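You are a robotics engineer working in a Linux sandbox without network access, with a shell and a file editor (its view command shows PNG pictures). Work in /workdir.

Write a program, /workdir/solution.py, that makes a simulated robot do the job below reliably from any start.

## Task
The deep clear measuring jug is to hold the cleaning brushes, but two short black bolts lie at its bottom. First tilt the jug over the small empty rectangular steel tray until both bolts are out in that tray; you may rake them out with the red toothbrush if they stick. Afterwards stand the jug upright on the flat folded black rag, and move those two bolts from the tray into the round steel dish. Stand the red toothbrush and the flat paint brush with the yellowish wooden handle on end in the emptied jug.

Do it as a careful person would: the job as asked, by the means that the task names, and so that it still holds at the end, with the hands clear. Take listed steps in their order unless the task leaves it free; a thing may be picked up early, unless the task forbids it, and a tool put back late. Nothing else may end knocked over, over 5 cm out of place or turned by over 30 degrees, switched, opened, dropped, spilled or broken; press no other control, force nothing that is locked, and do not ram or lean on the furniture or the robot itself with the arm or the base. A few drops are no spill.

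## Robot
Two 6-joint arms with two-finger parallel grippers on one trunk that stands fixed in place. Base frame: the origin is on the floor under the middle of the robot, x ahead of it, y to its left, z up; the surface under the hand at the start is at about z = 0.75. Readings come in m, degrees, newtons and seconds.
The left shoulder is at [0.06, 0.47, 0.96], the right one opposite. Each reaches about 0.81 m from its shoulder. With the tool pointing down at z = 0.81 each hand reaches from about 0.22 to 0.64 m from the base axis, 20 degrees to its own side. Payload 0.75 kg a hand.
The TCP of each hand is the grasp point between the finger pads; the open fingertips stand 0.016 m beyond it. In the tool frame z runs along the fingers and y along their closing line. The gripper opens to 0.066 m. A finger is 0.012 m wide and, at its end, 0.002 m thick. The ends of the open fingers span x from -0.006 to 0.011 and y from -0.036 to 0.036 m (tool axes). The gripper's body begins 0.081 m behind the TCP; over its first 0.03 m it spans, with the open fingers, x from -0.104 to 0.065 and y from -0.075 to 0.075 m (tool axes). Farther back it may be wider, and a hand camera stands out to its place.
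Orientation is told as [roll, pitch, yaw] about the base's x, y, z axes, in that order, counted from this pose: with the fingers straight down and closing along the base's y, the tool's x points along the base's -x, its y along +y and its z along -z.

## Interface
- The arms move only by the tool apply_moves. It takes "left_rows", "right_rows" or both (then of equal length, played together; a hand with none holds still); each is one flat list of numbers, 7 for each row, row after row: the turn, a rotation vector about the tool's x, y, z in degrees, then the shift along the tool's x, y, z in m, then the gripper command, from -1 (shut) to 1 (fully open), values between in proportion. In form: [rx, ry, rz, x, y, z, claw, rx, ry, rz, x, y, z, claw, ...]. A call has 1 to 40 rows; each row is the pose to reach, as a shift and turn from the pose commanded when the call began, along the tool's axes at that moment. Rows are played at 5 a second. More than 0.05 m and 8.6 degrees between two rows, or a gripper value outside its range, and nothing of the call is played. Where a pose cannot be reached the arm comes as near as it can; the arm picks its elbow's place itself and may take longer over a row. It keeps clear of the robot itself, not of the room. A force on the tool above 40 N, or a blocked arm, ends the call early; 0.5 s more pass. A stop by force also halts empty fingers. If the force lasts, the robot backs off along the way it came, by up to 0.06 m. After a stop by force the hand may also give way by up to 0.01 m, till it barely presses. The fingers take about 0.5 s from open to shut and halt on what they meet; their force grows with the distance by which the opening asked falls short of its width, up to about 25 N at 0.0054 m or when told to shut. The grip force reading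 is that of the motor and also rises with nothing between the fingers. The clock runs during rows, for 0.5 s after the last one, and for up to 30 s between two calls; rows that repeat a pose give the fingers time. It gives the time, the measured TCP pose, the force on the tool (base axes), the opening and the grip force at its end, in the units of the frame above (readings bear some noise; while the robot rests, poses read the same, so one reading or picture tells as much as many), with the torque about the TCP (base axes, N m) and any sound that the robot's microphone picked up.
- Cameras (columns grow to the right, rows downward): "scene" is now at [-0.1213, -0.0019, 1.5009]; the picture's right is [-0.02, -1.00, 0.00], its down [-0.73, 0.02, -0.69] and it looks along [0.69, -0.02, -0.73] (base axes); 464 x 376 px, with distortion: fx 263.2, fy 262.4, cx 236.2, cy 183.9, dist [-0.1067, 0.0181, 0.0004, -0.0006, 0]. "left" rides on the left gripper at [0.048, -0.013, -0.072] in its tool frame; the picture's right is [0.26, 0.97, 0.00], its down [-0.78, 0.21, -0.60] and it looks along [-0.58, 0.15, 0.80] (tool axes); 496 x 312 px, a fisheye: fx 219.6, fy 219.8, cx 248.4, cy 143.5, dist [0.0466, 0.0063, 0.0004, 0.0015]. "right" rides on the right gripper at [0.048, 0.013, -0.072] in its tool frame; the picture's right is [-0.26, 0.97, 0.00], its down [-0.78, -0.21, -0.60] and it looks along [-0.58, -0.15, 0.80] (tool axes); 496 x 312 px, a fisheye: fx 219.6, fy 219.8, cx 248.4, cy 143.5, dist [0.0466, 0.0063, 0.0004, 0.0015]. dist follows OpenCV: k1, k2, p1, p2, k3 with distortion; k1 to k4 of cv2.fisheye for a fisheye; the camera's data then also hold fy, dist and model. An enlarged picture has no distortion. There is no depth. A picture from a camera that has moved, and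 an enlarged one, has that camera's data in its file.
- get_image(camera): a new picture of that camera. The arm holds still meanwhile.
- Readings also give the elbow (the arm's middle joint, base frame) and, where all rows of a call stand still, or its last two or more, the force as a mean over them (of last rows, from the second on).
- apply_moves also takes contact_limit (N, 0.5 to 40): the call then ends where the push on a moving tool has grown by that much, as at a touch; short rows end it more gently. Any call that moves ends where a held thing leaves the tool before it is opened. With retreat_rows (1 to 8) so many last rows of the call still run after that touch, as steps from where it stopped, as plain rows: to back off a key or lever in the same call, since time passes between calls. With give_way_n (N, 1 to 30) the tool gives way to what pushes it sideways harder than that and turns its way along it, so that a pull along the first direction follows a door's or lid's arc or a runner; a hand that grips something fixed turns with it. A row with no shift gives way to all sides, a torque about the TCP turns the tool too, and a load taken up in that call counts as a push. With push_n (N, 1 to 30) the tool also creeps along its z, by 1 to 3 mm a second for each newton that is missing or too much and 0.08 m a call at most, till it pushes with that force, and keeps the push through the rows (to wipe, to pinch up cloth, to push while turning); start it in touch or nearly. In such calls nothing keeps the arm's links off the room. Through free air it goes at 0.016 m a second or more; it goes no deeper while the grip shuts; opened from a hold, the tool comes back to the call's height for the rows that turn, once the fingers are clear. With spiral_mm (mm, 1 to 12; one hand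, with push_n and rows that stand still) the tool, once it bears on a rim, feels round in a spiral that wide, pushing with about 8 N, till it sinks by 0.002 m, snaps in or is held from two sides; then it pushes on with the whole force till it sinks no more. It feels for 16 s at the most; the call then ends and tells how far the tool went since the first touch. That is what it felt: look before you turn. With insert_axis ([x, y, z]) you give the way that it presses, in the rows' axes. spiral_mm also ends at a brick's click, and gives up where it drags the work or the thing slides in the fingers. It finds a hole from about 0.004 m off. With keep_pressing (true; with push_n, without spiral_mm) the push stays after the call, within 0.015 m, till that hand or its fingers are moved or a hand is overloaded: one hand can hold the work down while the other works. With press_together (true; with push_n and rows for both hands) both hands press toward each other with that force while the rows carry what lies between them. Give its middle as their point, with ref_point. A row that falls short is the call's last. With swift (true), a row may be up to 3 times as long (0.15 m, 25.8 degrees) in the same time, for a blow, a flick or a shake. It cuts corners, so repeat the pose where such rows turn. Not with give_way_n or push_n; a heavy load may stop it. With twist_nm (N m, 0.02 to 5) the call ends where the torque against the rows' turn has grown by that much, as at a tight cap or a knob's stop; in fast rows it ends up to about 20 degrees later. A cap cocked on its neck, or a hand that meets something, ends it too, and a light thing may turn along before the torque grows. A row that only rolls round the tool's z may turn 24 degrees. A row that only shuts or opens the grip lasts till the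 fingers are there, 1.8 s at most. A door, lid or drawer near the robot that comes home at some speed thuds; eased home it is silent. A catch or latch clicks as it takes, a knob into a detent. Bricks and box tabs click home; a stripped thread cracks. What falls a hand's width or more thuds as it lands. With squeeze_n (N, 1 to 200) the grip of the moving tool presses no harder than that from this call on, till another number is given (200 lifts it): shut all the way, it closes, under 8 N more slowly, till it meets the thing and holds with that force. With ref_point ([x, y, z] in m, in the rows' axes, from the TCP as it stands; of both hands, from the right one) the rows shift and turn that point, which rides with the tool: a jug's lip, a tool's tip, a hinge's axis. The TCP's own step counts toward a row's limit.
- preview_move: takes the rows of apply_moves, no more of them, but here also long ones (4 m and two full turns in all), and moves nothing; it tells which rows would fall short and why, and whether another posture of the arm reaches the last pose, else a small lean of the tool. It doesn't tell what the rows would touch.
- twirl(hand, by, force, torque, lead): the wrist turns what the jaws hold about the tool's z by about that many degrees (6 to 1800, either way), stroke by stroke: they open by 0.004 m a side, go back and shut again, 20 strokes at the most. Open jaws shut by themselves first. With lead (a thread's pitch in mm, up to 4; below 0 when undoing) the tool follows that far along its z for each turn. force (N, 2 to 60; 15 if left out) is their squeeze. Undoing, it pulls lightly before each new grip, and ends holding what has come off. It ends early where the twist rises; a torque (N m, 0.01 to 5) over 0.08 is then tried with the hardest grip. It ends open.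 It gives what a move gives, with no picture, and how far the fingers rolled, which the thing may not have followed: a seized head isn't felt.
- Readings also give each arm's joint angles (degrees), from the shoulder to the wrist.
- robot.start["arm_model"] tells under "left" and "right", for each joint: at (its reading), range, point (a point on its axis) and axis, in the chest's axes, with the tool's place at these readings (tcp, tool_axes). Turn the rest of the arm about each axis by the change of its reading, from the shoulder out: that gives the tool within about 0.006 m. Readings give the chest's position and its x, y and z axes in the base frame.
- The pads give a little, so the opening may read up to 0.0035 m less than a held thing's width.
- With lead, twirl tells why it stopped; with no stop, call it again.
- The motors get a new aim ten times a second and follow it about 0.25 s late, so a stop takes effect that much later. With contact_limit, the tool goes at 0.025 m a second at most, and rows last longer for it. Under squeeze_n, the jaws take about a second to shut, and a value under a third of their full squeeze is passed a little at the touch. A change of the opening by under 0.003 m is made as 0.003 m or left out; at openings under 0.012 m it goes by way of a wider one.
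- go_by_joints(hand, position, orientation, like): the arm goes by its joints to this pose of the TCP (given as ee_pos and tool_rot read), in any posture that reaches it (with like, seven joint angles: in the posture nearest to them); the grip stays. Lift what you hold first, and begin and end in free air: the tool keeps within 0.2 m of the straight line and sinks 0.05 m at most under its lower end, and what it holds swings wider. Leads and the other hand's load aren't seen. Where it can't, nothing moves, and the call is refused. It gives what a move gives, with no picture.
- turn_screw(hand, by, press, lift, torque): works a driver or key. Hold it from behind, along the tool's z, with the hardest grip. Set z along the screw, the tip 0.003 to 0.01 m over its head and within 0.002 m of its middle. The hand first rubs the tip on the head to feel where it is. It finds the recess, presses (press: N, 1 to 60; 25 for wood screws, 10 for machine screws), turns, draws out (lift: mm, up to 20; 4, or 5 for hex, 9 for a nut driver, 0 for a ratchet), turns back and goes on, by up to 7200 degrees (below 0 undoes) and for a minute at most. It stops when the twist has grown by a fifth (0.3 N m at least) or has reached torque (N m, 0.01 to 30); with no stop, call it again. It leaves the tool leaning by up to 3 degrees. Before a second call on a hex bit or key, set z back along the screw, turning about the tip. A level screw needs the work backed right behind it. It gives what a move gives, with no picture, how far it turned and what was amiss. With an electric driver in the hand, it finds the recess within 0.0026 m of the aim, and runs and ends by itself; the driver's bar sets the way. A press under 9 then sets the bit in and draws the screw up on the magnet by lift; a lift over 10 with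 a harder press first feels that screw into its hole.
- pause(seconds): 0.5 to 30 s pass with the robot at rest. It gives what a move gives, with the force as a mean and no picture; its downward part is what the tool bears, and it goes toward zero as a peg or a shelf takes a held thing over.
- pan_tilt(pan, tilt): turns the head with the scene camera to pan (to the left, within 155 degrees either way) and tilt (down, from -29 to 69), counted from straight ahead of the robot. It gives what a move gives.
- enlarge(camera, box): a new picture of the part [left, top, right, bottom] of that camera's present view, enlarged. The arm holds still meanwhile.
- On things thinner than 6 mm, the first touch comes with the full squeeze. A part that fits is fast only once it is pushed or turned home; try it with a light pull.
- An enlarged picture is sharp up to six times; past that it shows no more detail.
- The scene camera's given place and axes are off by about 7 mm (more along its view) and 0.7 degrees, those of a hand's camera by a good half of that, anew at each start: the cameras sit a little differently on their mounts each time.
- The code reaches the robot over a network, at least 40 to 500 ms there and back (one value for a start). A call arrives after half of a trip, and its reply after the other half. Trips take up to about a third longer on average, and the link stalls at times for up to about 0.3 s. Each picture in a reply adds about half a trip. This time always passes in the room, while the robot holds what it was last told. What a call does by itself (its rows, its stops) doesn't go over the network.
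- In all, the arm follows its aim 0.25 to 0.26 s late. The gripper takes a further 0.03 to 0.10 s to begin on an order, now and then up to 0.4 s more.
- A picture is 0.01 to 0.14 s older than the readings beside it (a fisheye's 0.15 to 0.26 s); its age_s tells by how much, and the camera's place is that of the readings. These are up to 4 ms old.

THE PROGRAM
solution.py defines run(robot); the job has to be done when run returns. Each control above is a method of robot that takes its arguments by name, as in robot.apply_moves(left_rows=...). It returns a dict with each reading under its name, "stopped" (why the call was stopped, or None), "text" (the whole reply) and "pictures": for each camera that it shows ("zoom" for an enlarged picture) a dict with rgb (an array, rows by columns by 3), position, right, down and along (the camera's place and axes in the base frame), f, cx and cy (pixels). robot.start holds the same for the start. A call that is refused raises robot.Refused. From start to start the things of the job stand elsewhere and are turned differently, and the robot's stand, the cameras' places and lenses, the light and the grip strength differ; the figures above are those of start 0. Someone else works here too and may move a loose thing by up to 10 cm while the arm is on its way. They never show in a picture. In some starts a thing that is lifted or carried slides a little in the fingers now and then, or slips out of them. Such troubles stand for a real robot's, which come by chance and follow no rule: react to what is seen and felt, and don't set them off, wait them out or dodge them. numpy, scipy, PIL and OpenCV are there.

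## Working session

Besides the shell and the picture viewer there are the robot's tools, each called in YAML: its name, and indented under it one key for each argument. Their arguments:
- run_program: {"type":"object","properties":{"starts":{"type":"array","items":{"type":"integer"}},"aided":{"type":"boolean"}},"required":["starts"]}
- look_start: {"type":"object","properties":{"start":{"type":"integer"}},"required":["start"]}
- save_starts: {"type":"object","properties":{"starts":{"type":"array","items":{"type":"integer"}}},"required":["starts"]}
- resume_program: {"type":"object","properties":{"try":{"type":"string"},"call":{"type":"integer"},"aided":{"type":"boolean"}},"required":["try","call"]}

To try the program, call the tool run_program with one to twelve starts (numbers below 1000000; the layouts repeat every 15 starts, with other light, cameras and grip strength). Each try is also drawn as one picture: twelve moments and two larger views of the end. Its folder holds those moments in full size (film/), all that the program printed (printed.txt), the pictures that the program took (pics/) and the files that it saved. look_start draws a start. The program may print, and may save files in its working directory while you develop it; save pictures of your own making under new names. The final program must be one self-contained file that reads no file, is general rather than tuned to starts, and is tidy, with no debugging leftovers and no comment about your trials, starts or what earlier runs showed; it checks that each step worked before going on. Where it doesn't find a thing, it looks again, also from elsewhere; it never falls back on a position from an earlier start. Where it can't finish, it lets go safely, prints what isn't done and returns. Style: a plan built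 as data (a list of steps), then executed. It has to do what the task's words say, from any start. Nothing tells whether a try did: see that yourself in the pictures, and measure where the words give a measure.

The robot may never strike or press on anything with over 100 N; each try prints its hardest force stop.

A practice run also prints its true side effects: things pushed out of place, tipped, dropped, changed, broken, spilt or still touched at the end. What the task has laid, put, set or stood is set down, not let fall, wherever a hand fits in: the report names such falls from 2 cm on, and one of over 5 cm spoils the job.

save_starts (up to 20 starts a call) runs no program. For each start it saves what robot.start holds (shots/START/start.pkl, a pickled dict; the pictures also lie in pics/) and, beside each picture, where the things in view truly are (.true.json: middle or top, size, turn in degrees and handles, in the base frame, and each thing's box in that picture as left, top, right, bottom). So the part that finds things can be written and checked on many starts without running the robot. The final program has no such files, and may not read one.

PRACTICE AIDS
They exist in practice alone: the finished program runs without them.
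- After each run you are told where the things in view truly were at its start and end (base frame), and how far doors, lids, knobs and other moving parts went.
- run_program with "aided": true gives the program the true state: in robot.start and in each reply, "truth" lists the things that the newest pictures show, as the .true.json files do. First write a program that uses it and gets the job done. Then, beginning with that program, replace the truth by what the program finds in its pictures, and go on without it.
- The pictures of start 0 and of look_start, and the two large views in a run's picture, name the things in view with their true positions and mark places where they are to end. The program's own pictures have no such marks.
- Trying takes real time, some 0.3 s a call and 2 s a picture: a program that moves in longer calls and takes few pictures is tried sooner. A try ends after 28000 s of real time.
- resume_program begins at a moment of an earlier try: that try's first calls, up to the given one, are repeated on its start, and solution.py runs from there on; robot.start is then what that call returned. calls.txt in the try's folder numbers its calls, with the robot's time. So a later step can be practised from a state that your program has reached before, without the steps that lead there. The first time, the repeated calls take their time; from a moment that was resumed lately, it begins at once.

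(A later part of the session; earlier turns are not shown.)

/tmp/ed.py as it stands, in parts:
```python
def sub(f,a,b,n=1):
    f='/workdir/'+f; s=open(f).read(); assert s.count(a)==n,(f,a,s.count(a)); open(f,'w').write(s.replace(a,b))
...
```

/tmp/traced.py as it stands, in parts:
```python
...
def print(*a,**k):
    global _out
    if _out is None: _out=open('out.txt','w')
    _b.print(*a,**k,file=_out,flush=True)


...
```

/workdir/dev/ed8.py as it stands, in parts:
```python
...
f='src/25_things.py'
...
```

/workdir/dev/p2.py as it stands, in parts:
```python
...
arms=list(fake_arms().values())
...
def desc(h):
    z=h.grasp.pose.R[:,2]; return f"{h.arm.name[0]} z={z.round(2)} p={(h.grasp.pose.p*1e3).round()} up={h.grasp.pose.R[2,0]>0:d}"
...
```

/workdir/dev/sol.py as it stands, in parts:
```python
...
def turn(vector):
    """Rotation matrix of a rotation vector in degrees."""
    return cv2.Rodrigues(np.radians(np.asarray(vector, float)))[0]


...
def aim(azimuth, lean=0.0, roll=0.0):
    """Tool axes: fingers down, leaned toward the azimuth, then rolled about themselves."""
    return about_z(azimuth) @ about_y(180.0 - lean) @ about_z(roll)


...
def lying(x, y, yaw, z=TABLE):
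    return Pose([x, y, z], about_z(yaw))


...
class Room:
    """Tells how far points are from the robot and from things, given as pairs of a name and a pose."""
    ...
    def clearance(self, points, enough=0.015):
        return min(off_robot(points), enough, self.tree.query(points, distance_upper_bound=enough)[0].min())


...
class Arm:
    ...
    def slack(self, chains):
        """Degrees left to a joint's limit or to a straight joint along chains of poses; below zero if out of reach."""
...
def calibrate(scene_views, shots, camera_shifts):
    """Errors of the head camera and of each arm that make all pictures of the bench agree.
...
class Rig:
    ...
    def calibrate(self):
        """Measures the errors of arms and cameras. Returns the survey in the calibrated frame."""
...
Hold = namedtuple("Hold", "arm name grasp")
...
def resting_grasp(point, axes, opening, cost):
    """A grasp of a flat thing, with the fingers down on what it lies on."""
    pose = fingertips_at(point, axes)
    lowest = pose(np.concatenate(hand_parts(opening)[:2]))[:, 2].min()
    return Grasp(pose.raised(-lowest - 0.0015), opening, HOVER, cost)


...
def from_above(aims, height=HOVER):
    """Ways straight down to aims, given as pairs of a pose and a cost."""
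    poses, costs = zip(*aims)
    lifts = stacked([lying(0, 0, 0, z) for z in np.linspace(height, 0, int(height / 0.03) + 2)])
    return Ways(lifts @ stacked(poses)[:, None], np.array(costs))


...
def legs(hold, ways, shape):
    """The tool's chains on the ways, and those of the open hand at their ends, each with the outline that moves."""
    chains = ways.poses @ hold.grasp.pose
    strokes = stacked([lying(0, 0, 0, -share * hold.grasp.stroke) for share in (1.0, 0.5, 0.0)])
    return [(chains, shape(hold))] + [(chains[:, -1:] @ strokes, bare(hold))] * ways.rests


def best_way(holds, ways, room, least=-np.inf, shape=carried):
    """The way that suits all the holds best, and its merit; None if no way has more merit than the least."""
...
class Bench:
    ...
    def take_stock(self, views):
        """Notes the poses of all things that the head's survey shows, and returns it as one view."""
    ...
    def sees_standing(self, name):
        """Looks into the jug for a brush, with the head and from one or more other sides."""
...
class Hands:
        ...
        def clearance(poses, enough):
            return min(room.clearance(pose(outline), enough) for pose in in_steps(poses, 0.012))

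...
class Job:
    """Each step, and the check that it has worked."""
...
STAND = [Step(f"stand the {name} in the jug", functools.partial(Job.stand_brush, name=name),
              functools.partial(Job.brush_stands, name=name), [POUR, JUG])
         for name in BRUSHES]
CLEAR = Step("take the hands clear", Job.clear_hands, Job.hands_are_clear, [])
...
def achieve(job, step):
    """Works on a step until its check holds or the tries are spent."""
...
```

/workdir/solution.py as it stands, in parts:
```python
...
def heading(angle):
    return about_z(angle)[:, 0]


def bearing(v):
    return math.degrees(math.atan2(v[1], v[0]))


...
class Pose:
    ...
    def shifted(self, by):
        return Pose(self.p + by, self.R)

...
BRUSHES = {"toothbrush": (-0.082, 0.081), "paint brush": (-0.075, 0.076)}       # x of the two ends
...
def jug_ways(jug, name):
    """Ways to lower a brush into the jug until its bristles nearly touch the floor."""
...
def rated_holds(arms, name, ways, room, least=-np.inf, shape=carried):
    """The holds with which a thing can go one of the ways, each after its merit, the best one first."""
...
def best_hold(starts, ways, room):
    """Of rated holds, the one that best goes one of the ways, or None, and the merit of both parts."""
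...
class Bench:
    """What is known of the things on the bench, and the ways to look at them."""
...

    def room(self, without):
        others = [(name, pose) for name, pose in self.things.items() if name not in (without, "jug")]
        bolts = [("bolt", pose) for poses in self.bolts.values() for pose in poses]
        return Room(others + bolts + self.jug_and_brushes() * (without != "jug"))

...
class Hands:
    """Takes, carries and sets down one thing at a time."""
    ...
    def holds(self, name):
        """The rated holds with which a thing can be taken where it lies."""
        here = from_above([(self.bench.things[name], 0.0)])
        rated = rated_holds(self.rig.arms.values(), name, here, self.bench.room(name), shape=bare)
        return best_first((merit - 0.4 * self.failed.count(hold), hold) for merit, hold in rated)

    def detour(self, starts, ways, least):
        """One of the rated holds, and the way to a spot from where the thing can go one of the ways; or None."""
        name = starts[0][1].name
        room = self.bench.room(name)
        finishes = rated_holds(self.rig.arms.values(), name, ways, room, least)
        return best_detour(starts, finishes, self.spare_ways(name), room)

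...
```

View /workdir/v/a.png

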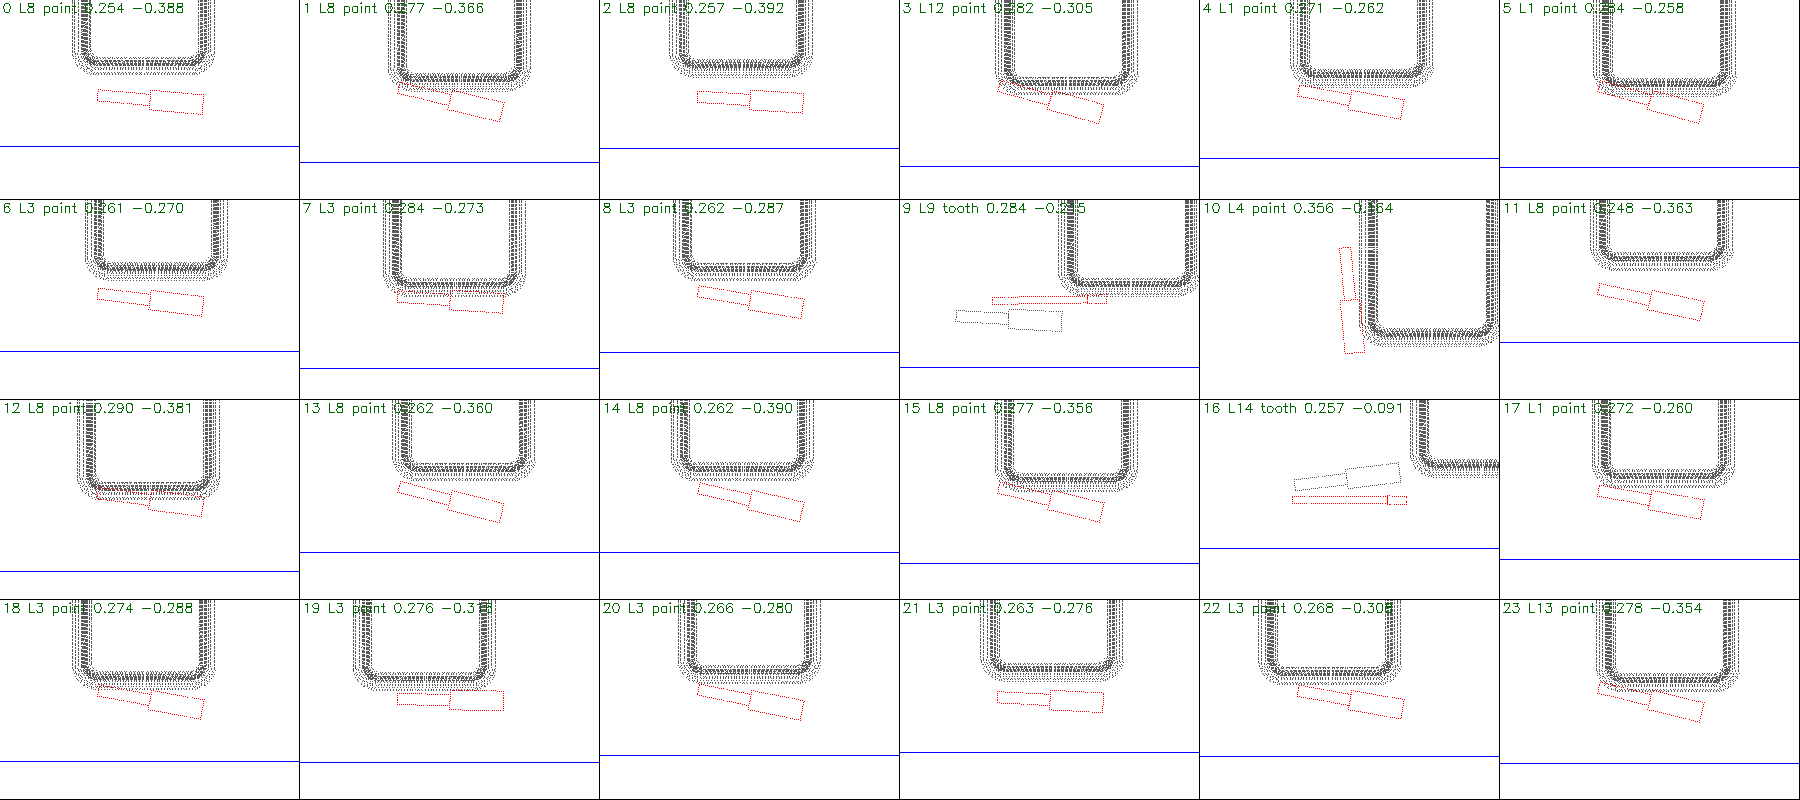

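```bash
cd /workdir/dev && export OMP_NUM_THREADS=1 OPENBLAS_NUM_THREADS=1 && cat > tight2.py <<'EOF'
from p3 import *
import pickle
bad=sum((pickle.load(open(f'/tmp/bad{k}.pkl','rb')) for k in range(4)),[])
th=dict(bad[0][2]); th['paint brush']=lying(0.257,-0.385,-91); bad.append((8,'paint brush',th,bad[0][3]))
kinds=[(x,ask,op) for x,op in((-0.07,0.022),(-0.04,0.022),(-0.015,0.022),(-0.015,0.019),(0.03,0.034),(0.062,0.034),(0.072,0.034),(0.072,0.026)) for ask in (0,)]+[(-0.072,a,op) for a,op in((25,0.026),(-25,0.026),(45,0.03),(-45,0.03))]+[(0.07,a,0.04) for a in(-30,30)]
print(kinds)
for k,(s,b,th,home) in enumerate(bad):
    if k%2!=int(sys.argv[1]): continue
    room=Room([(n,q) for n,q in th.items() if n!=b]); out=[]
    for x,ask,op in kinds:
        best=-1
        for lean,sw,roll in itertools.product((0,-20,20,-42,42,-55,55),(0,-8,8,-15,15,-22,22),(0,180)):
            g=resting_grasp([x,0,0],turn([sw,0,0])@aim(ask,lean,roll),op,0)
            for arm in arms:
                h=Hold(arm,b,g); parts=legs(h,from_above([(th[b],0)]),bare)
                if min(arm.slack(c)[0] for c,_ in parts)<=4: continue
                c,o=parts[0]; p=c[0][-1]
                if room.clearance(p(o),0.01)<=max(best,0.002): continue
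                if best_way([h],from_above([(th[b],0)]),room,shape=bare)[0] is not None:
                    best=max(best,min(room.clearance(p(o),0.01) for c,o in parts for p in c[0]))
        out.append(f'{best*1e3:3.0f}' if best>0 else '  -')
    print(f'{k:2d}',''.join(out),flush=True)
EOF
time (python3 tight2.py 0 > /tmp/t0.txt & python3 tight2.py 1 > /tmp/t1.txt; wait); head -1 /tmp/t0.txt; cat /tmp/t0.txt /tmp/t1.txt | grep -v '(' | sort -n
```

```text
[(-0.07, 0, 0.022), (-0.04, 0, 0.022), (-0.015, 0, 0.022), (-0.015, 0, 0.019), (0.03, 0, 0.034), (0.062, 0, 0.034), (0.072, 0, 0.034), (0.072, 0, 0.026), (-0.072, 25, 0.026), (-0.072, -25, 0.026), (-0.072, 45, 0.03), (-0.072, -45, 0.03), (0.07, -30, 0.04), (0.07, 30, 0.04)]
 0   -  -  -  -  -  -  4  5  -  -  -  -  7  -
 1   -  -  -  -  -  -  -  -  -  -  -  -  -  -
 2   -  -  -  -  -  -  -  5  -  -  -  -  6  -
 3   -  -  -  -  -  -  -  -  -  -  -  -  -  -
 4   -  -  -  -  -  -  -  -  -  -  4  -  -  -
 5   -  -  -  -  -  -  -  -  -  -  -  -  -  -
 6   -  -  -  -  -  -  -  -  5  -  6  -  -  -
 7   -  -  -  -  -  -  -  -  -  -  -  -  -  -
 8   -  -  -  -  -  -  -  4  -  -  -  -  5  -
 9   5  -  3  4  -  -  -  -  -  5  4  6  -  -
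10   7  4  -  3  -  -  4  6  5  7  7  9 10  -
11   6  -  -  4  5  6  6  8  9  7  7  6  4  5
12   -  -  -  -  -  -  -  -  -  -  -  -  -  -
13   -  -  -  -  -  -  3  6  -  -  5  -  5  -
14   -  -  -  -  -  -  5  7  -  -  -  -  8  -
15   -  -  -  -  -  -  -  -  -  -  4  -  -  -
16   -  -  -  -  -  -  -  3  -  -  -  -  7  -
17   -  -  -  -  -  -  -  -  -  -  6  -  -  -
18   -  -  -  -  -  -  -  -  -  -  -  -  -  -
19   -  -  -  -  -  6 10 10  -  -  -  - 10  7
20   -  -  -  -  -  -  -  -  -  -  -  -  4  -
21   -  -  -  -  -  -  -  -  5  -  -  -  4  -
22   -  -  -  -  -  8 10 10  -  -  -  - 10  6
23   -  -  -  -  -  -  -  -  -  -  5  -  -  -
24   -  -  -  -  -  -  -  -  -  -  -  -  -  -
real	1m3.397s
user	1m58.716s
sys	0m0.214s
```

```bash
cd /workdir && cat build.sh dev/dbg.py; ls dev; cat src/50_rig.py; grep -n "def shifted" -A4 src/10_geometry.py
```

```text
#!/bin/bash
# build.sh            -> final file;  build.sh extra.py ... -> with development hooks
cd /workdir
if [ $# -eq 0 ]; then cat src/*.py > solution.py; else cat src/*.py dev/hook.py "$@" > solution.py; fi
cat src/*.py > dev/sol.py
python3 -m py_compile solution.py


# ---- development: tracing of the job
def _P(p): return f"({p.p[0]:.3f},{p.p[1]:.3f},{p.p[2]:.3f} yaw {p.yaw:.0f} tilt {p.tilt:.0f})"
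def _wrap(cls,name):
    f=getattr(cls,name)
    def g(self,*a,**k):
        old=_logged.tag; _logged.tag=name+''.join(' '+x for x in a if isinstance(x,str))+''.join(' '+x.name for x in a if isinstance(x,Hold))
        t=_time.process_time(); print(f'> {_logged.tag}')
        h0=getattr(self,'hold',None)
        try: r=f(self,*a,**k)
        finally: tag,_logged.tag=_logged.tag,old
        if name=='show_brush' or name=='check_hold' and h0.name=='jug':
            d=h0.grasp.pose.inverse()@self.hold.grasp.pose
            print('   seat change mm',((d(TIP)-TIP)*1e3).round(1),'deg',turn_vector(d.R).round(1))
        if name=='count_bolts': print('   bolts',a[0],[_P(b) for b in self.bolts[a[0]]])
        if name in('finds_again','finds_bolt_again','take','sees_standing') and not r: print('   NO',tag)
        if _time.process_time()-t>8: print(f'< {tag} cpu {_time.process_time()-t:.0f}')
        return r
    setattr(cls,name,g)
for _c,_s in((Bench,'finds_again locate take_stock count_bolts finds_bolt_again stray_bolts sees_standing'),(Hands,'check_hold show_brush take bring put fetch let_go'),(Job,'recover pour stand_jug move_bolt stand_brush')):
    for _n in _s.split(): _wrap(_c,_n)
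_spot=Bench.spot
def _spot2(self,views,name,*a,**k):
    r=_spot(self,views,name,*a,**k); print('   spot',name,len(views),_P(r[0]),round(float(r[1]),2)); return r
Bench.spot=_spot2
_sure=sure_bolts
def sure_bolts(c):
    r=_sure(c); rest=[b.score for b in c if all(bolts_apart(b,o) for o in r)]
    print('   sure',[round(float(b.score),2) for b in r],'next',round(float(max(rest,default=0)),2)); return r
_fs=find_standing
def find_standing(v,name,jug):
    p,s=_fs(v,name,jug); print('   standing',name,len(v),round(float(s),2),'foot',((p([BRUSHES[name][1],0,0.0045])-jug.p)*1e3).round(),'lean',round(math.degrees(math.acos(-p.R[2,0]))),'toward',round(bearing(-p.R[:,0]))); return p,s
_look=Rig.look
def _look2(self,*a,**k):
    v=_look(self,*a,**k); _LOG[-1]['free']=np.packbits(v.free); 
    if _JOB: j=_JOB[0]; h=j.hands.hold; _LOG[-1]['things']={n:(p.p,p.R) for n,p in j.things.items()}; _LOG[-1]['hold']=h and (h.arm.name,h.name,h.grasp.pose.p,h.grasp.pose.R,h.arm.pose.p,h.arm.pose.R)
    return v
Rig.look=_look2
_JOB=[]
_init=Job.__init__
def _init2(self,robot): _init(self,robot); _JOB[:]=[self]
Job.__init__=_init2
_run=run
def run(robot):
    import traceback
    try: _run(robot)
    except Exception: print(traceback.format_exc()); raise
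    finally:
        print('END clock',_JOB[0].rig.reading['clock'],'calls',_logged.n,'pictures',len(_LOG),'cpu',round(_time.process_time())); _save()
        _out.close(); _b.print(*[l for l in open('out.txt').read().split('\n') if l.startswith(('While','Not done','The ','END'))],sep='\n')
_TN={'toothbrush':'old toothbrush','paint brush':'parts brush'}
_call2=Rig.call
def _call3(self,control,**a):
    r=_call2(self,control,**a)
    h=_JOB and _JOB[0].hands.hold
    if h and control=='apply_moves' and h.name in _TN:
        for t in r.get('truth') or []:
            if t['name']==_TN[h.name]:
                P=h.arm.pose@h.grasp.pose.inverse(); print('      truly',t['centre'],t['yaw'],'tilt',t.get('tilt'),'believed',_P(P))
    return r
Rig.call=_call3
_holds=Hands.holds
def _holds2(self,name):
    r=_holds(self,name); print('   holds',name,len(r),[(round(float(m),1),h.arm.name[0],h.grasp.cost) for m,h in r[:3]]); return r
Hands.holds=_holds2
_bl=brush_likeness
def brush_likeness(views,name,places,axes):
    r=_bl(views,name,places,axes)
    if len(places)==1 and _logged.tag.startswith('show'): print('   shown',name,r[:,0].round(2),'line',places[0].round(3),'lean',round(math.degrees(math.acos(-axes[0][2,0]))))
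    return r
b0.py
b1.py
b2.py
b3.py
b4.py
b5.py
b6.py
b7.py
ba.py
bd.py
bolts.pkl
c1.py
c2.py
c3.py
c4.py
c5.py
cands.pkl
core0.py
data.py
dbg.py
ds.py
e1.py
e10.py
e11.py
e2.py
e3.py
e4.py
e5.py
e6.py
e7.py
e8.py
e9.py
ed.py
ed1.py
ed10.py
ed11.py
ed12.py
ed13.py
ed14.py
ed15.py
ed16.py
ed17.py
ed2.py
ed3.py
ed4.py
ed5.py
ed6.py
ed7.py
ed8.py
ed9.py
errs.pkl
errs.py
ev.py
ev2.py
exp_body.py
exp_droop.py
forces.py
g1.py
g2.py
g3.py
h1.py
h10.py
h11.py
h12.py
h13.py
h2.py
h3.py
h4.py
h5.py
h6.py
h7.py
h8.py
h9.py
holds.pkl
holds.py
hook.py
inject.py
j1.py
j2.py
jugonly.py
jugset.py
lint.py
mkjug.py
moved.pkl
moved.py
mv.py
o1.txt
o2.txt
ov2.py
over.py
p1.py
p2.py
p3.py
p4.py
p5.py
p6.py
p7.py
p8.py
p9.py
q1.py
q2.py
q3.py
q4.py
reg.py
reg2.py
same.py
sheet.py
show.py
showbad.py
sl.py
sol.py
t1.py
t2.py
t3.py
t4.py
t5.py
tight.py
tight2.py
tjug.py
tr.py
truthbolts.py
viz.py
w1.py
w2.py
# ---------------------------------------------------------------- the robot as a whole

JOINT_BOX = 0.04 * np.array(list(itertools.product((-1, 1), repeat=3)))


class Rig:
    """Both arms and the three cameras, in one calibrated frame."""

    def __init__(self, robot):
        self.robot = robot
        self.reading = dict(robot.start)
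        self.arms = {name: Arm(self, name) for name in HANDS}
        self.head_error = np.zeros(6)
        self.wide = {name: View(robot.start["pictures"][name]) for name in ("scene", *HANDS)}
        self.mounts = {name: self.arms[name].read_pose.inverse() @ self.wide[name].pose for name in HANDS}

    def call(self, control, **arguments):
        try:
            reply = getattr(self.robot, control)(**arguments)
        except self.robot.Refused as refusal:
            raise Trouble(f"{control} was refused: {refusal}") from refusal
        self.reading.update(reply)
        return reply

    def picture(self, camera, box=None):
        if box is None:
            return self.call("get_image", camera=camera)["pictures"][camera]
        return self.call("enlarge", camera=camera, box=box)["pictures"]["zoom"]

    def eye(self, camera, given=None):
        """The calibrated pose of a camera."""
        if camera == "scene":
            return adjusted(given or self.wide[camera].pose, self.head_error)
        arm = self.arms[camera]
        return arm.camera_pose(arm.angles, arm.read_pose, arm.read_pose @ self.mounts[camera], arm.errors)

    def look(self, camera, points=None):
        """A calibrated view: the whole picture, or an enlargement that holds the points."""
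        box = None
        if points is not None:
            box = View(self.wide[camera].picture, self.eye(camera)).box(points)
        if box and camera != "scene" and max(box[2] - box[0], box[3] - box[1]) > 280:
            box = None
        view = View(self.picture(camera, box), self.eye(camera))
        for arm in self.arms.values():
            parts = [arm.pose(part) for part in hand_parts(arm.opening)]
            if camera == "scene":
                joints = [arm.links.shoulder, *arm.links.joints_at(arm.angles)[:2]]
                parts += [np.r_[a + JOINT_BOX, b + JOINT_BOX] for a, b in zip(joints, joints[1:])]
            for part in parts if camera == "scene" else parts[:2] * (camera == arm.name):
                view.hide(part)
        return view

    def is_parked(self, arm):
        return arm.pose.gap(arm.rest)[0] < 0.03

    def use(self, working):
        """Takes the empty hands out of the head camera's way, except for the one that is to work."""
        for arm in self.arms.values():
            if arm is not working and not self.is_parked(arm):
                arm.travel(arm.rest)

    def peek(self, points, ray=-UP, floor=CRUISE):
        """Brings a hand to where it sees the points between its open fingers, as nearly along the ray as it can."""
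        sights = np.array([aim(azimuth, slant, spin) for slant in (0, 15, 30, 45) for azimuth in range(0, 360, 30)
                           for spin in range(0, 360, 20)])
        rays, options = sights[..., 2], []
        for arm in self.arms.values():
            mount = self.mounts[arm.name].p
            axes = sights @ about_y(40) @ turn([-math.copysign(9, mount[1]), 0, 0])
            lowest = (axes @ hand_outline(FULL_OPENING)[::7].T)[:, 2].min(1)
            camera = axes @ mount
            distances = (floor - points[:, 2].mean() + camera[:, 2] - lowest) / -rays[:, 2]
            poses = Pose(points.mean(0) - distances[:, None] * rays - camera, axes)
            merits = 3 * rays @ ray + 0.3 * comfort(arm, poses[:, None]) + 0.05 * axes[:, :, 2] @ arm.pose.R[:, 2]
            options.append((merits.max(), arm, poses[merits.argmax()]))
        merit, arm, pose = max(options, key=lambda option: option[0])
        if merit == -np.inf:
            raise Trouble(f"no hand can look at {points.mean(0).round(2)}")
        self.use(arm)
        arm.set_opening(FULL_OPENING)
        arm.travel(pose)
        return arm

    def survey(self):
        """Enlarged head views that together cover the bench."""
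        x0, x1, y0, y1 = BENCH
        xs, ys = (x0, 0.5, x1), np.linspace(y0, y1, 4)
        return [self.look("scene", [[x, y, TABLE] for x in xs[i:i + 2] for y in ys[j:j + 2]])
                for i in range(2) for j in range(3)]

    def calibration_shots(self, name, stations):
        arm, shots = self.arms[name], []
        sense = arm.links.sense
        for x, y, z, azimuth, lean in stations:
            arm.travel(Pose([x, y * sense, z], aim(azimuth * sense, lean)))
            self.call("pause", seconds=0.5)
            shots.append(Shot(arm, arm.angles, arm.read_pose, View(self.picture(name))))
        self.use(None)
        return shots

    def calibrate(self):
        """Measures the errors of arms and cameras. Returns the survey in the calibrated frame."""
        self.call("pan_tilt", pan=0.0, tilt=55.0)
        self.use(None)
        self.wide["scene"] = View(self.picture("scene"))
        views, shots = self.survey(), []
        for stations in CALIBRATION_STATIONS:
            for name in HANDS:
                shots += self.calibration_shots(name, stations)
            shifts = {name: find_camera_shift([s for s in shots if s.arm.name == name], arm.opening)
                      for name, arm in self.arms.items()}
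            head_error, errors, support = calibrate(views, shots, shifts)
            if all(sum(n >= 30 for n, s in zip(support, shots) if s.arm.name == name) >= 3 for name in HANDS):
                self.head_error = head_error
                for name, arm in self.arms.items():
                    arm.errors = errors[name]
                return [View(view.picture, self.eye("scene")) for view in views]
        raise Trouble("the hand cameras do not recognise the bench")


# x, y, z, azimuth and lean of the right hand; mirrored for the left. The second set is a reserve.
CALIBRATION_STATIONS = (
    ((0.52, -0.30, 0.97, 30, 5), (0.42, -0.20, 0.97, 100, 10), (0.30, -0.05, 0.97, 20, 0),
     (0.36, -0.12, 0.98, 170, -15), (0.33, -0.22, 0.97, 60, -20)),
    ((0.45, -0.10, 0.98, 40, 0), (0.55, -0.40, 0.98, 70, 0), (0.30, -0.15, 0.97, 0, 0),
     (0.40, -0.25, 0.98, 130, 0)))


78:    def shifted(self, by):
79-        return Pose(self.p + by, self.R)
80-
81-    def raised(self, by):
82-        return self.shifted(by * UP)
```

```bash
cd /workdir && cp -r src src_045 && cp solution.py solution_045.py && cd dev && cat > ed18.py <<'EOF'
from ed import *
sub('70_job','''    def room(self, without):
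        others = [(name, pose) for name, pose in self.things.items() if name not in (without, "jug")]
''','''    def room(self, without, give=0.0):
        """The room round all things but one, after the tray has given way to that one by so much."""
        things = dict(self.things)
        if give:
            things["tray"] = things["tray"].shifted(give * heading(bearing(things["tray"].p - things[without].p)))
        others = [(name, pose) for name, pose in things.items() if name not in (without, "jug")]
''')
sub('70_job','''        """The rated holds with which a thing can be taken where it lies."""
        here = from_above([(self.bench.things[name], 0.0)])
        rated = rated_holds(self.rig.arms.values(), name, here, self.bench.room(name), shape=bare)
''','''        """The rated holds with which a thing can be taken. For a brush, the fingers may have to nudge the tray."""
        here = from_above([(self.bench.things[name], 0.0)])
        for give in (0.0, 0.005, 0.01, 0.016, 0.024) if name in BRUSHES else (0.0,):
            rated = rated_holds(self.rig.arms.values(), name, here, self.bench.room(name, give), shape=bare)
            if any(hold not in self.failed for _, hold in rated):
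                break
''')
EOF
cat ed.py; python3 ed18.py; cd .. && ./build.sh && cd dev && cat > tight3.py <<'EOF'
from p3 import *
import pickle
bad=sum((pickle.load(open(f'/tmp/bad{k}.pkl','rb')) for k in range(4)),[])
th=dict(bad[0][2]); th['paint brush']=lying(0.257,-0.385,-91); bad.append((8,'paint brush',th,bad[0][3]))
class R: arms={a.name:a for a in arms}
for k,(s,b,th,home) in enumerate(bad):
    if k%2!=int(sys.argv[1]): continue
    t0=time.time()
    bench=Bench(R); bench.things.update(th); hands=Hands(R,bench); hands.spare_place=home
    gives=[]; f=bench.room
    bench.room=lambda w,g=0.0:(gives.append(g),f(w,g))[1]
    starts=hands.holds(b); g=gives[-1]
    if not starts: print(k,'NOSTART'); continue
    ways=jug_ways(th['jug'],b)
    hold,merit=best_hold(starts,ways,bench.room(b))
    d=merit<=2.3 and hands.detour(starts,ways,max(0,merit-1))
    h=d[0] if d else hold
    print(k,'give',g,len(starts),'detour' if d else 'direct' if hold else 'NOFINISH',h and desc(h),h and (h.grasp.opening,h.grasp.cost),f'{time.time()-t0:.0f}s',flush=True)
EOF
export OMP_NUM_THREADS=1 OPENBLAS_NUM_THREADS=1; time (python3 tight3.py 0 > /tmp/t0.txt & python3 tight3.py 1 > /tmp/t1.txt; wait); cat /tmp/t0.txt /tmp/t1.txt | sort -n
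```

```text
def sub(f,a,b,n=1):
    f='/workdir/'+f; s=open(f).read(); assert s.count(a)==n,(f,a,s.count(a)); open(f,'w').write(s.replace(a,b))
def between(f,a,b,new):
    f='/workdir/'+f; s=open(f).read(); i=s.index(a); j=s.index(b,i+1) if b else len(s); open(f,'w').write(s[:i]+new+s[j:])Traceback (most recent call last):
  File "/workdir/dev/ed18.py", line 2, in <module>
    sub('70_job','''    def room(self, without):
    ~~~^^^^^^^^^^^^^^^^^^^^^^^^^^^^^^^^^^^^^^^^^
            others = [(name, pose) for name, pose in self.things.items() if name not in (without, "jug")]
            ^^^^^^^^^^^^^^^^^^^^^^^^^^^^^^^^^^^^^^^^^^^^^^^^^^^^^^^^^^^^^^^^^^^^^^^^^^^^^^^^^^^^^^^^^^^^^
    ...<5 lines>...
            others = [(name, pose) for name, pose in things.items() if name not in (without, "jug")]
            ^^^^^^^^^^^^^^^^^^^^^^^^^^^^^^^^^^^^^^^^^^^^^^^^^^^^^^^^^^^^^^^^^^^^^^^^^^^^^^^^^^^^^^^^
    ''')
    ^^^^
  File "/workdir/dev/ed.py", line 2, in sub
    f='/workdir/'+f; s=open(f).read(); assert s.count(a)==n,(f,a,s.count(a)); open(f,'w').write(s.replace(a,b))
                       ~~~~^^^
FileNotFoundError: [Errno 2] No such file or directory: '/workdir/70_job'
Traceback (most recent call last):
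  File "/workdir/dev/tight3.py", line 12, in <module>
    starts=hands.holds(b); g=gives[-1]
  File "/workdir/dev/sol.py", line 1795, in holds
    rated = rated_holds(self.rig.arms.values(), name, here, self.bench.room(name), shape=bare)
                                                            ~~~~~~~~~~~~~~~^^^^^^
  File "/workdir/dev/tight3.py", line 11, in <lambda>
    bench.room=lambda w,g=0.0:(gives.append(g),f(w,g))[1]
                                               ~^^^^^
TypeError: Bench.room() takes 2 positional arguments but 3 were given
Traceback (most recent call last):
  File "/workdir/dev/tight3.py", line 12, in <module>
    starts=hands.holds(b); g=gives[-1]
  File "/workdir/dev/sol.py", line 1795, in holds
    rated = rated_holds(self.rig.arms.values(), name, here, self.bench.room(name), shape=bare)
                                                            ~~~~~~~~~~~~~~~^^^^^^
  File "/workdir/dev/tight3.py", line 11, in <lambda>
    bench.room=lambda w,g=0.0:(gives.append(g),f(w,g))[1]
                                               ~^^^^^
TypeError: Bench.room() takes 2 positional arguments but 3 were given

real	0m1.436s
user	0m2.288s
sys	0m0.219s
```

```bash
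cd /workdir/dev && sed -i "s#sub('70_job'#sub('src/70_job.py'#" ed18.py && python3 ed18.py && cd .. && ./build.sh && cd dev && export OMP_NUM_THREADS=1 OPENBLAS_NUM_THREADS=1; time (python3 tight3.py 0 > /tmp/t0.txt & python3 tight3.py 1 > /tmp/t1.txt; wait); cat /tmp/t0.txt /tmp/t1.txt | sort -n; cat inject.py hook.py
```

```text
0 give 0.005 3 detour r z=[ 0.   -0.14 -0.99] p=[-11.   2.  16.] up=0 (0.022, 4.640000000000001) 7s
1 give 0.024 12 detour r z=[-0.34  0.   -0.94] p=[-5.  0. 14.] up=1 (0.03, 2.0) 12s
2 give 0.005 1 detour r z=[ 0.24  0.01 -0.97] p=[-69.  -3.  19.] up=0 (0.04, 8.25) 7s
3 give 0.01 1 detour r z=[ 0.47  0.26 -0.84] p=[-78.  -7.  16.] up=1 (0.04, 9.25) 9s
4 give 0.005 1 detour r z=[ 0.47  0.26 -0.84] p=[-73.  -1.  19.] up=0 (0.04, 9.25) 5s
5 give 0.016 1 detour r z=[ 0.47  0.26 -0.84] p=[-78.  -7.  16.] up=1 (0.04, 9.25) 8s
6 give 0.01 1 detour r z=[ 0.24  0.11 -0.96] p=[-69.   1.  17.] up=0 (0.04, 6.640000000000001) 7s
7 give 0.016 1 detour r z=[ 0.47  0.26 -0.84] p=[-73.  -1.  19.] up=0 (0.04, 9.25) 10s
8 give 0.016 14 detour r z=[-0.34 -0.13 -0.93] p=[-5.  2. 16.] up=1 (0.03, 2.64) 8s
9 give 0.024 1 detour r z=[ 0.67 -0.19 -0.72] p=[23.  4. 21.] up=0 (0.044, 6.25) 8s
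10 give 0.005 10 detour r z=[ 0.    0.26 -0.97] p=[-73.  -4.  18.] up=1 (0.03, 5.25) 5s
11 give 0.005 16 detour r z=[ 0.   -0.14 -0.99] p=[-11.   2.  17.] up=0 (0.03, 2.64) 7s
12 NOSTART
13 give 0.005 2 detour r z=[ 0.24  0.11 -0.96] p=[-75.  -5.  16.] up=1 (0.04, 6.640000000000001) 6s
14 give 0.005 1 detour r z=[-0.34 -0.24 -0.91] p=[72.  3. 20.] up=1 (0.044, 6.25) 7s
15 give 0.01 4 detour r z=[ 0.24  0.24 -0.94] p=[-75.  -7.  14.] up=1 (0.04, 6.0) 7s
16 NOSTART
17 give 0.005 2 detour r z=[ 0.24  0.11 -0.96] p=[-75.  -5.  16.] up=1 (0.04, 6.640000000000001) 4s
18 give 0.024 14 detour r z=[ 0.  0. -1.] p=[-11.   0.  14.] up=0 (0.03, 2.0) 11s
19 give 0.005 3 detour r z=[-0.67 -0.1  -0.74] p=[69.  2. 18.] up=0 (0.044, 5.640000000000001) 5s
20 give 0.016 6 detour r z=[ 0.  0. -1.] p=[-20.  -0.  14.] up=1 (0.022, 4.0) 6s
21 give 0.01 3 detour r z=[ 0.67  0.   -0.74] p=[-75.   0.  15.] up=0 (0.03, 4.0) 6s
22 give 0.005 1 detour r z=[-0.34 -0.24 -0.91] p=[72.  3. 20.] up=1 (0.044, 6.25) 6s
23 give 0.005 3 detour r z=[ 0.24  0.24 -0.94] p=[-75.  -7.  14.] up=1 (0.04, 6.0) 7s
24 give 0.01 13 detour r z=[ 0.   -0.14 -0.99] p=[-20.   2.  17.] up=1 (0.03, 2.64) 9s

# ---- development: provoke early stops while the arm is stretched
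import random as _rnd
_rnd.seed(1)
_call4=Rig.call
def _call5(self,control,**a):
    if control=='apply_moves':
        h='left' if 'left_rows' in a else 'right'; arm=self.arms[h]; rows=np.reshape(a[h+'_rows'],(-1,7))
        if arm.angles[2]-arm.links.kink<42 and np.abs(rows[:,3:6]).max()>0.002 and _rnd.random()<0.5:
            r=_call4(self,control,contact_limit=2.0,**a)
            if r['stopped']:
                print('   INJECTED',r['stopped'])
                if 'held thing' not in r['stopped']:
                    r['stopped']='the force on the tool passed its limit (injected)'; self.reading.update(r)
            return r
    return _call4(self,control,**a)
Rig.call=_call5


# ---- development only
import pickle as _pk, time as _time
_LOG=[]
np.set_printoptions(suppress=True,linewidth=200,precision=3)
_call=Rig.call
def _logged(self,control,**a):
    r=_call(self,control,**a); _logged.n+=1
    if control in('apply_moves','go_by_joints'):
        for h in HANDS:
            if h+'_rows' in a or a.get('hand')==h:
                arm=self.arms[h]; P=arm.pose
                print(f"  #{_logged.n} t={r['clock']} {h[0]} n={len(a.get(h+'_rows',[]))//7} p={P.p.round(4)} z={P.R[:,2].round(2)} q={arm.angles.round()} w={r[h+'_gripper_width']} gf={r[h+'_finger_force']} F={r[h+'_ft_force']}",
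                      *[l for l in r['text'].split('\n') if not l.startswith(('left_','right_','chest','head','clock','left joints','right joints'))])
    if r.get('pictures'):
        cam=a['camera']; pic=next(iter(r['pictures'].values())); e=self.eye(cam)
        _LOG.append(dict(n=_logged.n,cam=cam,pic=pic,eye=(e.p,e.R),truth=r.get('truth'),tag=_logged.tag,
                         read={k:v for k,v in self.reading.items() if k not in('pictures','truth','text')},
                         errors={h:x.errors.copy() for h,x in self.arms.items()},head=self.head_error.copy()))
    return r
_logged.n=0; _logged.tag=''
Rig.call=_logged
_calibrate=calibrate
def calibrate(views,shots,shifts):
    t=_time.process_time(); out=_calibrate(views,shots,shifts)
    print('shifts',shifts,'\nhead',out[0].round(2),'\nright',out[1]['right'].round(2),'\nleft',out[1]['left'].round(2),'\nsupport',out[2],'cpu',round(_time.process_time()-t,1))
    return out
def _save(): _pk.dump(_LOG,open('log.pkl','wb'))
import builtins as _b
_out=None
def print(*a,**k):
    global _out
    if _out is None: _out=open('out.txt','w')
    _b.print(*a,**k,file=_out,flush=True)
real	1m31.697s
user	2m59.380s
sys	0m1.508s
```

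```bash
cd /workdir && ./build.sh dev/dbg.py
```

```text
(no output)
```

run_program:
  starts: [323]
  aided: true

```text
start 323: the program ran to its end; ended at 725 s after 303 calls; force stops 0; side effects: none; picture: runs/046_start323/film.png
truly, at the start (base frame, m): measuring jug middle [0.45, -0.115, 0.822], turned -90.0 degrees; small steel tray middle [0.43, -0.38, 0.766], turned -90.0 degrees; folded dark rag middle [0.356, 0.153, 0.757], turned 164.0 degrees; short bolt middle [0.45, -0.093, 0.759], turned -90.0 degrees; steel parts dish middle [0.712, -0.185, 0.771], turned 132.0 degrees; short bolt middle [0.45, -0.133, 0.759], turned -90.0 degrees; old toothbrush middle [0.289, -0.1, 0.757], turned 128.0 degrees; parts brush middle [0.248, -0.297, 0.754], turned -89.0 degrees
truly, at the end (base frame, m): measuring jug middle [0.304, 0.161, 0.827], turned -51.0 degrees; small steel tray middle [0.43, -0.38, 0.766], turned -90.0 degrees; folded dark rag middle [0.356, 0.154, 0.757], turned 164.0 degrees; short bolt middle [0.715, -0.17, 0.769], turned 19.0 degrees; steel parts dish middle [0.712, -0.185, 0.771], turned 132.0 degrees; short bolt middle [0.702, -0.202, 0.769], turned 20.0 degrees; old toothbrush middle [0.301, 0.135, 0.838], turned 109.0 degrees; parts brush middle [0.326, 0.183, 0.832], turned -165.0 degrees; green cloth middle [0.437, -0.606, 0.762], its own corners [[0.346, -0.63, 0.751], [0.424, -0.682, 0.751], [0.491, -0.572, 0.751], [0.333, -0.575, 0.751]], 46% lying open; red screwdriver middle [0.527, 0.63, 0.77], turned -32.0 degrees; unwashed fork leg middle [0.283, -0.938, 0.772], turned -90.0 degrees; ratchet handle middle [0.579, 0.722, 0.804], turned -165.0 degrees; club hammer middle [0.662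, 0.707, 0.789], turned -163.0 degrees
truly, parts that move: blue pliers handle turns from 0 (shut) to 30 (open) degrees: 0 at the start, 0 to 0 on the way, 0 at the end; blow gun trigger turns from 0 (shut) to 20 (open) degrees: -0 at the start, -0 to -0 on the way, -0 at the end
The job is done.
END clock 725.2 calls 303 pictures 128 cpu 244
```

```bash
cd /workdir; grep -n "" runs/046_start323/out.txt | sed -n '/stand_brush paint/,$p' | cut -c1-210 | head -120
```

```text
(no output)
```

```bash
cd /workdir && ls runs/046_start323; grep -n "stand_brush\|holds\|NO \|spot paint" runs/046_start323/out.txt | cut -c1-200 | tail -40
```

```text
calls.txt
film
film.png
log.pkl
out.txt
pics
printed.txt
solution.py
26:   spot paint brush 1 (0.246,-0.300,0.750 yaw -87 tilt 0) 0.72
35:   holds jug 3 [(1.9, 'r', 0), (1.6, 'r', 0.4), (1.5, 'r', 0.1)]
91:   holds jug 2 [(2.0, 'r', 0), (1.9, 'r', 0.1)]
137:   holds bolt 179 [(2.0, 'r', 0.0), (1.8, 'r', 0.0), (1.7, 'r', 0.3)]
139:   holds bolt 179 [(2.0, 'r', 0.0), (1.8, 'r', 0.0), (1.7, 'r', 0.3)]
187:   holds bolt 174 [(2.0, 'r', 0.0), (2.0, 'r', 0.0), (1.7, 'r', 0.3)]
189:   holds bolt 174 [(2.0, 'r', 0.0), (2.0, 'r', 0.0), (1.7, 'r', 0.3)]
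234:   holds toothbrush 276 [(2.0, 'r', 0.0), (1.8, 'r', 0.2), (1.7, 'r', 0.14)]
290:   spot paint brush 1 (0.245,-0.300,0.750 yaw -88 tilt 0) 0.77
292:   holds paint brush 44 [(-0.8, 'r', 2.64), (-0.8, 'r', 2.64), (-1.2, 'r', 2.64)]
297:   spot paint brush 2 (0.245,-0.299,0.750 yaw -88 tilt 0) 0.71
300:   spot paint brush 2 (0.244,-0.299,0.750 yaw -92 tilt 0) 0.69
322:   holds paint brush 340 [(2.0, 'r', 0.0), (1.8, 'r', 0.2), (1.7, 'l', 0.0)]
328:   spot paint brush 2 (0.403,-0.104,0.750 yaw -20 tilt 0) 0.69
331:   spot paint brush 2 (0.403,-0.104,0.750 yaw -20 tilt 0) 0.74
```

```bash
cd /workdir && ls runs | tail -45 | tr '\n' ' '; cat dev/jugonly.py; for d in runs/04[0-2]* runs/044*; do echo == $d; tail -25 $d/solution.py | cut -c1-160; done 2>/dev/null | head -90; ls shots | tr '\n' ' '
```

```text
036_start212 037_start212 037_start49 037_start70 038_start205 038_start212 038_start49 038_start56 038_start58 038_start70 039_start49 040_start49 041_start49 042_start0 042_start109 042_start49 042_start56 042_start70 042_start72 043_start301 043_start302 043_start303 043_start304 043_start305 043_start306 043_start307 043_start308 043_start309 043_start310 043_start311 043_start312 044_start306 045_start313 045_start314 045_start315 045_start316 045_start317 045_start318 045_start319 045_start320 045_start321 045_start322 045_start323 045_start324 046_start323 
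# ---- development: only the jug steps, with the true jug pose after each move of a set-down
PLAN[:] = [BEARINGS, POUR, JUG, CLEAR]
def _peek_truth(rig,tag):
    r=_call(rig,'enlarge',camera='scene',box=[120,110,340,250])
    print('      TRUE',tag,[(x['centre'],x['yaw'],x.get('tilt')) for x in r['truth'] if x['name'] in('measuring jug','folded dark rag')])
_rel=Hands.release
def _rel2(self):
    arm=self.hold.arm; _peek_truth(self.rig,'before'); so=arm.set_opening
    def so2(w): so(w); _peek_truth(self.rig,'opened')
    arm.set_opening=so2
    try: _rel(self)
    finally: del arm.set_opening
    _peek_truth(self.rig,'out')
Hands.release=_rel2
== runs/040_start49
def run(robot):
    r = robot.enlarge(camera="scene", box=[90, 120, 230, 240])
    r = robot.get_image(camera="right")
    print([(x["name"], x["centre"], x["yaw"], x.get("tilt")) for x in r["truth"] if x["name"] in ("measuring jug", "folded dark rag")])
    print(r["right_ee_pos"], r["right_gripper_width"])
== runs/041_start49
def run(robot):
    r = robot.enlarge(camera="scene", box=[90, 120, 230, 240])
    r = robot.get_image(camera="right")
    print([(x["name"], x["centre"], x["yaw"], x.get("tilt")) for x in r["truth"] if x["name"] in ("measuring jug", "folded dark rag")])
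    print(r["right_ee_pos"], r["right_gripper_width"])
== runs/042_start0
Rig.call=_call3
_holds=Hands.holds
def _holds2(self,name):
    r=_holds(self,name); print('   holds',name,len(r),[(round(float(m),1),h.arm.name[0],h.grasp.cost) for m,h in r[:3]]); return r
Hands.holds=_holds2
_bl=brush_likeness
def brush_likeness(views,name,places,axes):
    r=_bl(views,name,places,axes)
    if len(places)==1 and _logged.tag.startswith('show'): print('   shown',name,r[:,0].round(2),'line',places[0].round(3),'lean',round(math.degrees(math.acos(-a
    return r

# ---- development: only the jug steps, with the true jug pose after each move of a set-down
PLAN[:] = [BEARINGS, POUR, JUG, CLEAR]
def _peek_truth(rig,tag):
    r=_call(rig,'enlarge',camera='scene',box=[120,110,340,250])
    print('      TRUE',tag,[(x['centre'],x['yaw'],x.get('tilt')) for x in r['truth'] if x['name'] in('measuring jug','folded dark rag')])
_rel=Hands.release
def _rel2(self):
    arm=self.hold.arm; _peek_truth(self.rig,'before'); so=arm.set_opening
    def so2(w): so(w); _peek_truth(self.rig,'opened')
    arm.set_opening=so2
    try: _rel(self)
    finally: del arm.set_opening
    _peek_truth(self.rig,'out')
Hands.release=_rel2
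== runs/042_start109
Rig.call=_call3
_holds=Hands.holds
def _holds2(self,name):
    r=_holds(self,name); print('   holds',name,len(r),[(round(float(m),1),h.arm.name[0],h.grasp.cost) for m,h in r[:3]]); return r
Hands.holds=_holds2
_bl=brush_likeness
def brush_likeness(views,name,places,axes):
    r=_bl(views,name,places,axes)
    if len(places)==1 and _logged.tag.startswith('show'): print('   shown',name,r[:,0].round(2),'line',places[0].round(3),'lean',round(math.degrees(math.acos(-a
    return r

# ---- development: only the jug steps, with the true jug pose after each move of a set-down
PLAN[:] = [BEARINGS, POUR, JUG, CLEAR]
def _peek_truth(rig,tag):
    r=_call(rig,'enlarge',camera='scene',box=[120,110,340,250])
    print('      TRUE',tag,[(x['centre'],x['yaw'],x.get('tilt')) for x in r['truth'] if x['name'] in('measuring jug','folded dark rag')])
_rel=Hands.release
def _rel2(self):
    arm=self.hold.arm; _peek_truth(self.rig,'before'); so=arm.set_opening
    def so2(w): so(w); _peek_truth(self.rig,'opened')
    arm.set_opening=so2
    try: _rel(self)
    finally: del arm.set_opening
    _peek_truth(self.rig,'out')
Hands.release=_rel2
== runs/042_start49
Rig.call=_call3
_holds=Hands.holds
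def _holds2(self,name):
    r=_holds(self,name); print('   holds',name,len(r),[(round(float(m),1),h.arm.name[0],h.grasp.cost) for m,h in r[:3]]); return r
Hands.holds=_holds2
_bl=brush_likeness
def brush_likeness(views,name,places,axes):
    r=_bl(views,name,places,axes)
    if len(places)==1 and _logged.tag.startswith('show'): print('   shown',name,r[:,0].round(2),'line',places[0].round(3),'lean',round(math.degrees(math.acos(-a
    return r

# ---- development: only the jug steps, with the true jug pose after each move of a set-down
PLAN[:] = [BEARINGS, POUR, JUG, CLEAR]
def _peek_truth(rig,tag):
    r=_call(rig,'enlarge',camera='scene',box=[120,110,340,250])
    print('      TRUE',tag,[(x['centre'],x['yaw'],x.get('tilt')) for x in r['truth'] if x['name'] in('measuring jug','folded dark rag')])
_rel=Hands.release
def _rel2(self):
    arm=self.hold.arm; _peek_truth(self.rig,'before'); so=arm.set_opening
    def so2(w): so(w); _peek_truth(self.rig,'opened')
    arm.set_opening=so2
    try: _rel(self)
    finally: del arm.set_opening
    _peek_truth(self.rig,'out')
Hands.release=_rel2
0 1 10 11 12 13 14 15 16 17 18 19 2 205 3 4 5 6 7 8 9 
```

save_starts:
  starts: [323]

```text
shots/323: start.pkl, pics/000_scene.true.json, pics/000_right.true.json, pics/000_left.true.json
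```

```bash
cd /workdir && python3 - <<'EOF'
import pickle,numpy as np
s=pickle.load(open('shots/323/start.pkl','rb'))
def plain(x):
    if isinstance(x,dict): return {k:plain(v) for k,v in x.items()}
    return np.asarray(x).tolist()
open('dev/probe323.py','w').write(f'''

# ---- development: only the paint brush, from a resumed moment
_MODEL={plain(s['arm_model'])!r}
class _Proxy:
    def __init__(self,robot):
        self._r=robot; start=dict(robot.start); start['arm_model']=_MODEL; pics={{}}
        for c in ('scene','left','right'):
            r=robot.get_image(camera=c); pics[c]=r['pictures'][c]; start.update(r)
        start['pictures']=pics; self.start=start
    def __getattr__(self,n): return getattr(self._r,n)
def _run(robot):
    job=Job(_Proxy(robot))
    job.bench.first_sight=job.bench.take_stock(job.rig.calibrate())
    job.hands.spare_place=np.array([0.45,-0.1,0.75]); job.things.pop('toothbrush',None)
    print('The toothbrush stands',job.bench.sees_standing('toothbrush'))
    print('The paint brush',achieve(job,STAND[1]),achieve(job,CLEAR))
''')
EOF
./build.sh dev/dbg.py dev/probe323.py
```

```text
(no output)
```

resume_program:
  try: "045_start323"
  call: 256
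  aided: true

```text
start 323: the program ran to its end; ended at 846 s after 101 calls; force stops 1, the hardest at 40 N; side effects: none; picture: runs/048_start323/film.png
truly, at the start (base frame, m): measuring jug middle [0.45, -0.115, 0.822], turned -90.0 degrees; small steel tray middle [0.43, -0.38, 0.766], turned -90.0 degrees; folded dark rag middle [0.356, 0.153, 0.757], turned 164.0 degrees; short bolt middle [0.45, -0.093, 0.759], turned -90.0 degrees; steel parts dish middle [0.712, -0.185, 0.771], turned 132.0 degrees; short bolt middle [0.45, -0.133, 0.759], turned -90.0 degrees; old toothbrush middle [0.289, -0.1, 0.757], turned 128.0 degrees; parts brush middle [0.248, -0.297, 0.754], turned -89.0 degrees
truly, at the end (base frame, m): measuring jug middle [0.304, 0.158, 0.827], turned -51.0 degrees; small steel tray middle [0.432, -0.38, 0.766], turned -90.0 degrees; folded dark rag middle [0.356, 0.155, 0.757], turned 164.0 degrees; short bolt middle [0.703, -0.202, 0.769], turned 20.0 degrees; steel parts dish middle [0.712, -0.185, 0.771], turned 132.0 degrees; short bolt middle [0.728, -0.177, 0.769], turned 21.0 degrees; old toothbrush middle [0.296, 0.13, 0.838], turned 92.0 degrees; parts brush middle [0.316, 0.195, 0.832], turned -133.0 degrees; green cloth middle [0.437, -0.606, 0.762], its own corners [[0.346, -0.63, 0.751], [0.424, -0.682, 0.751], [0.491, -0.572, 0.751], [0.333, -0.575, 0.751]], 46% lying open; red screwdriver middle [0.527, 0.63, 0.77], turned -32.0 degrees; unwashed fork leg middle [0.283, -0.938, 0.772], turned -90.0 degrees; ratchet handle middle [0.579, 0.722, 0.804], turned -165.0 degrees; club hammer middle [0.662, 0.707, 0.789], turned -163.0 degrees
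truly, parts that move: blow gun trigger turns from 0 (shut) to 20 (open) degrees: -0 at the start, -0 to -0 on the way, -0 at the end; blue pliers handle turns from 0 (shut) to 30 (open) degrees: 0 at the start, 0 to 0 on the way, 0 at the end
The toothbrush stands True
The paint brush True True
END clock 845.5 calls 98 pictures 36 cpu 103
```

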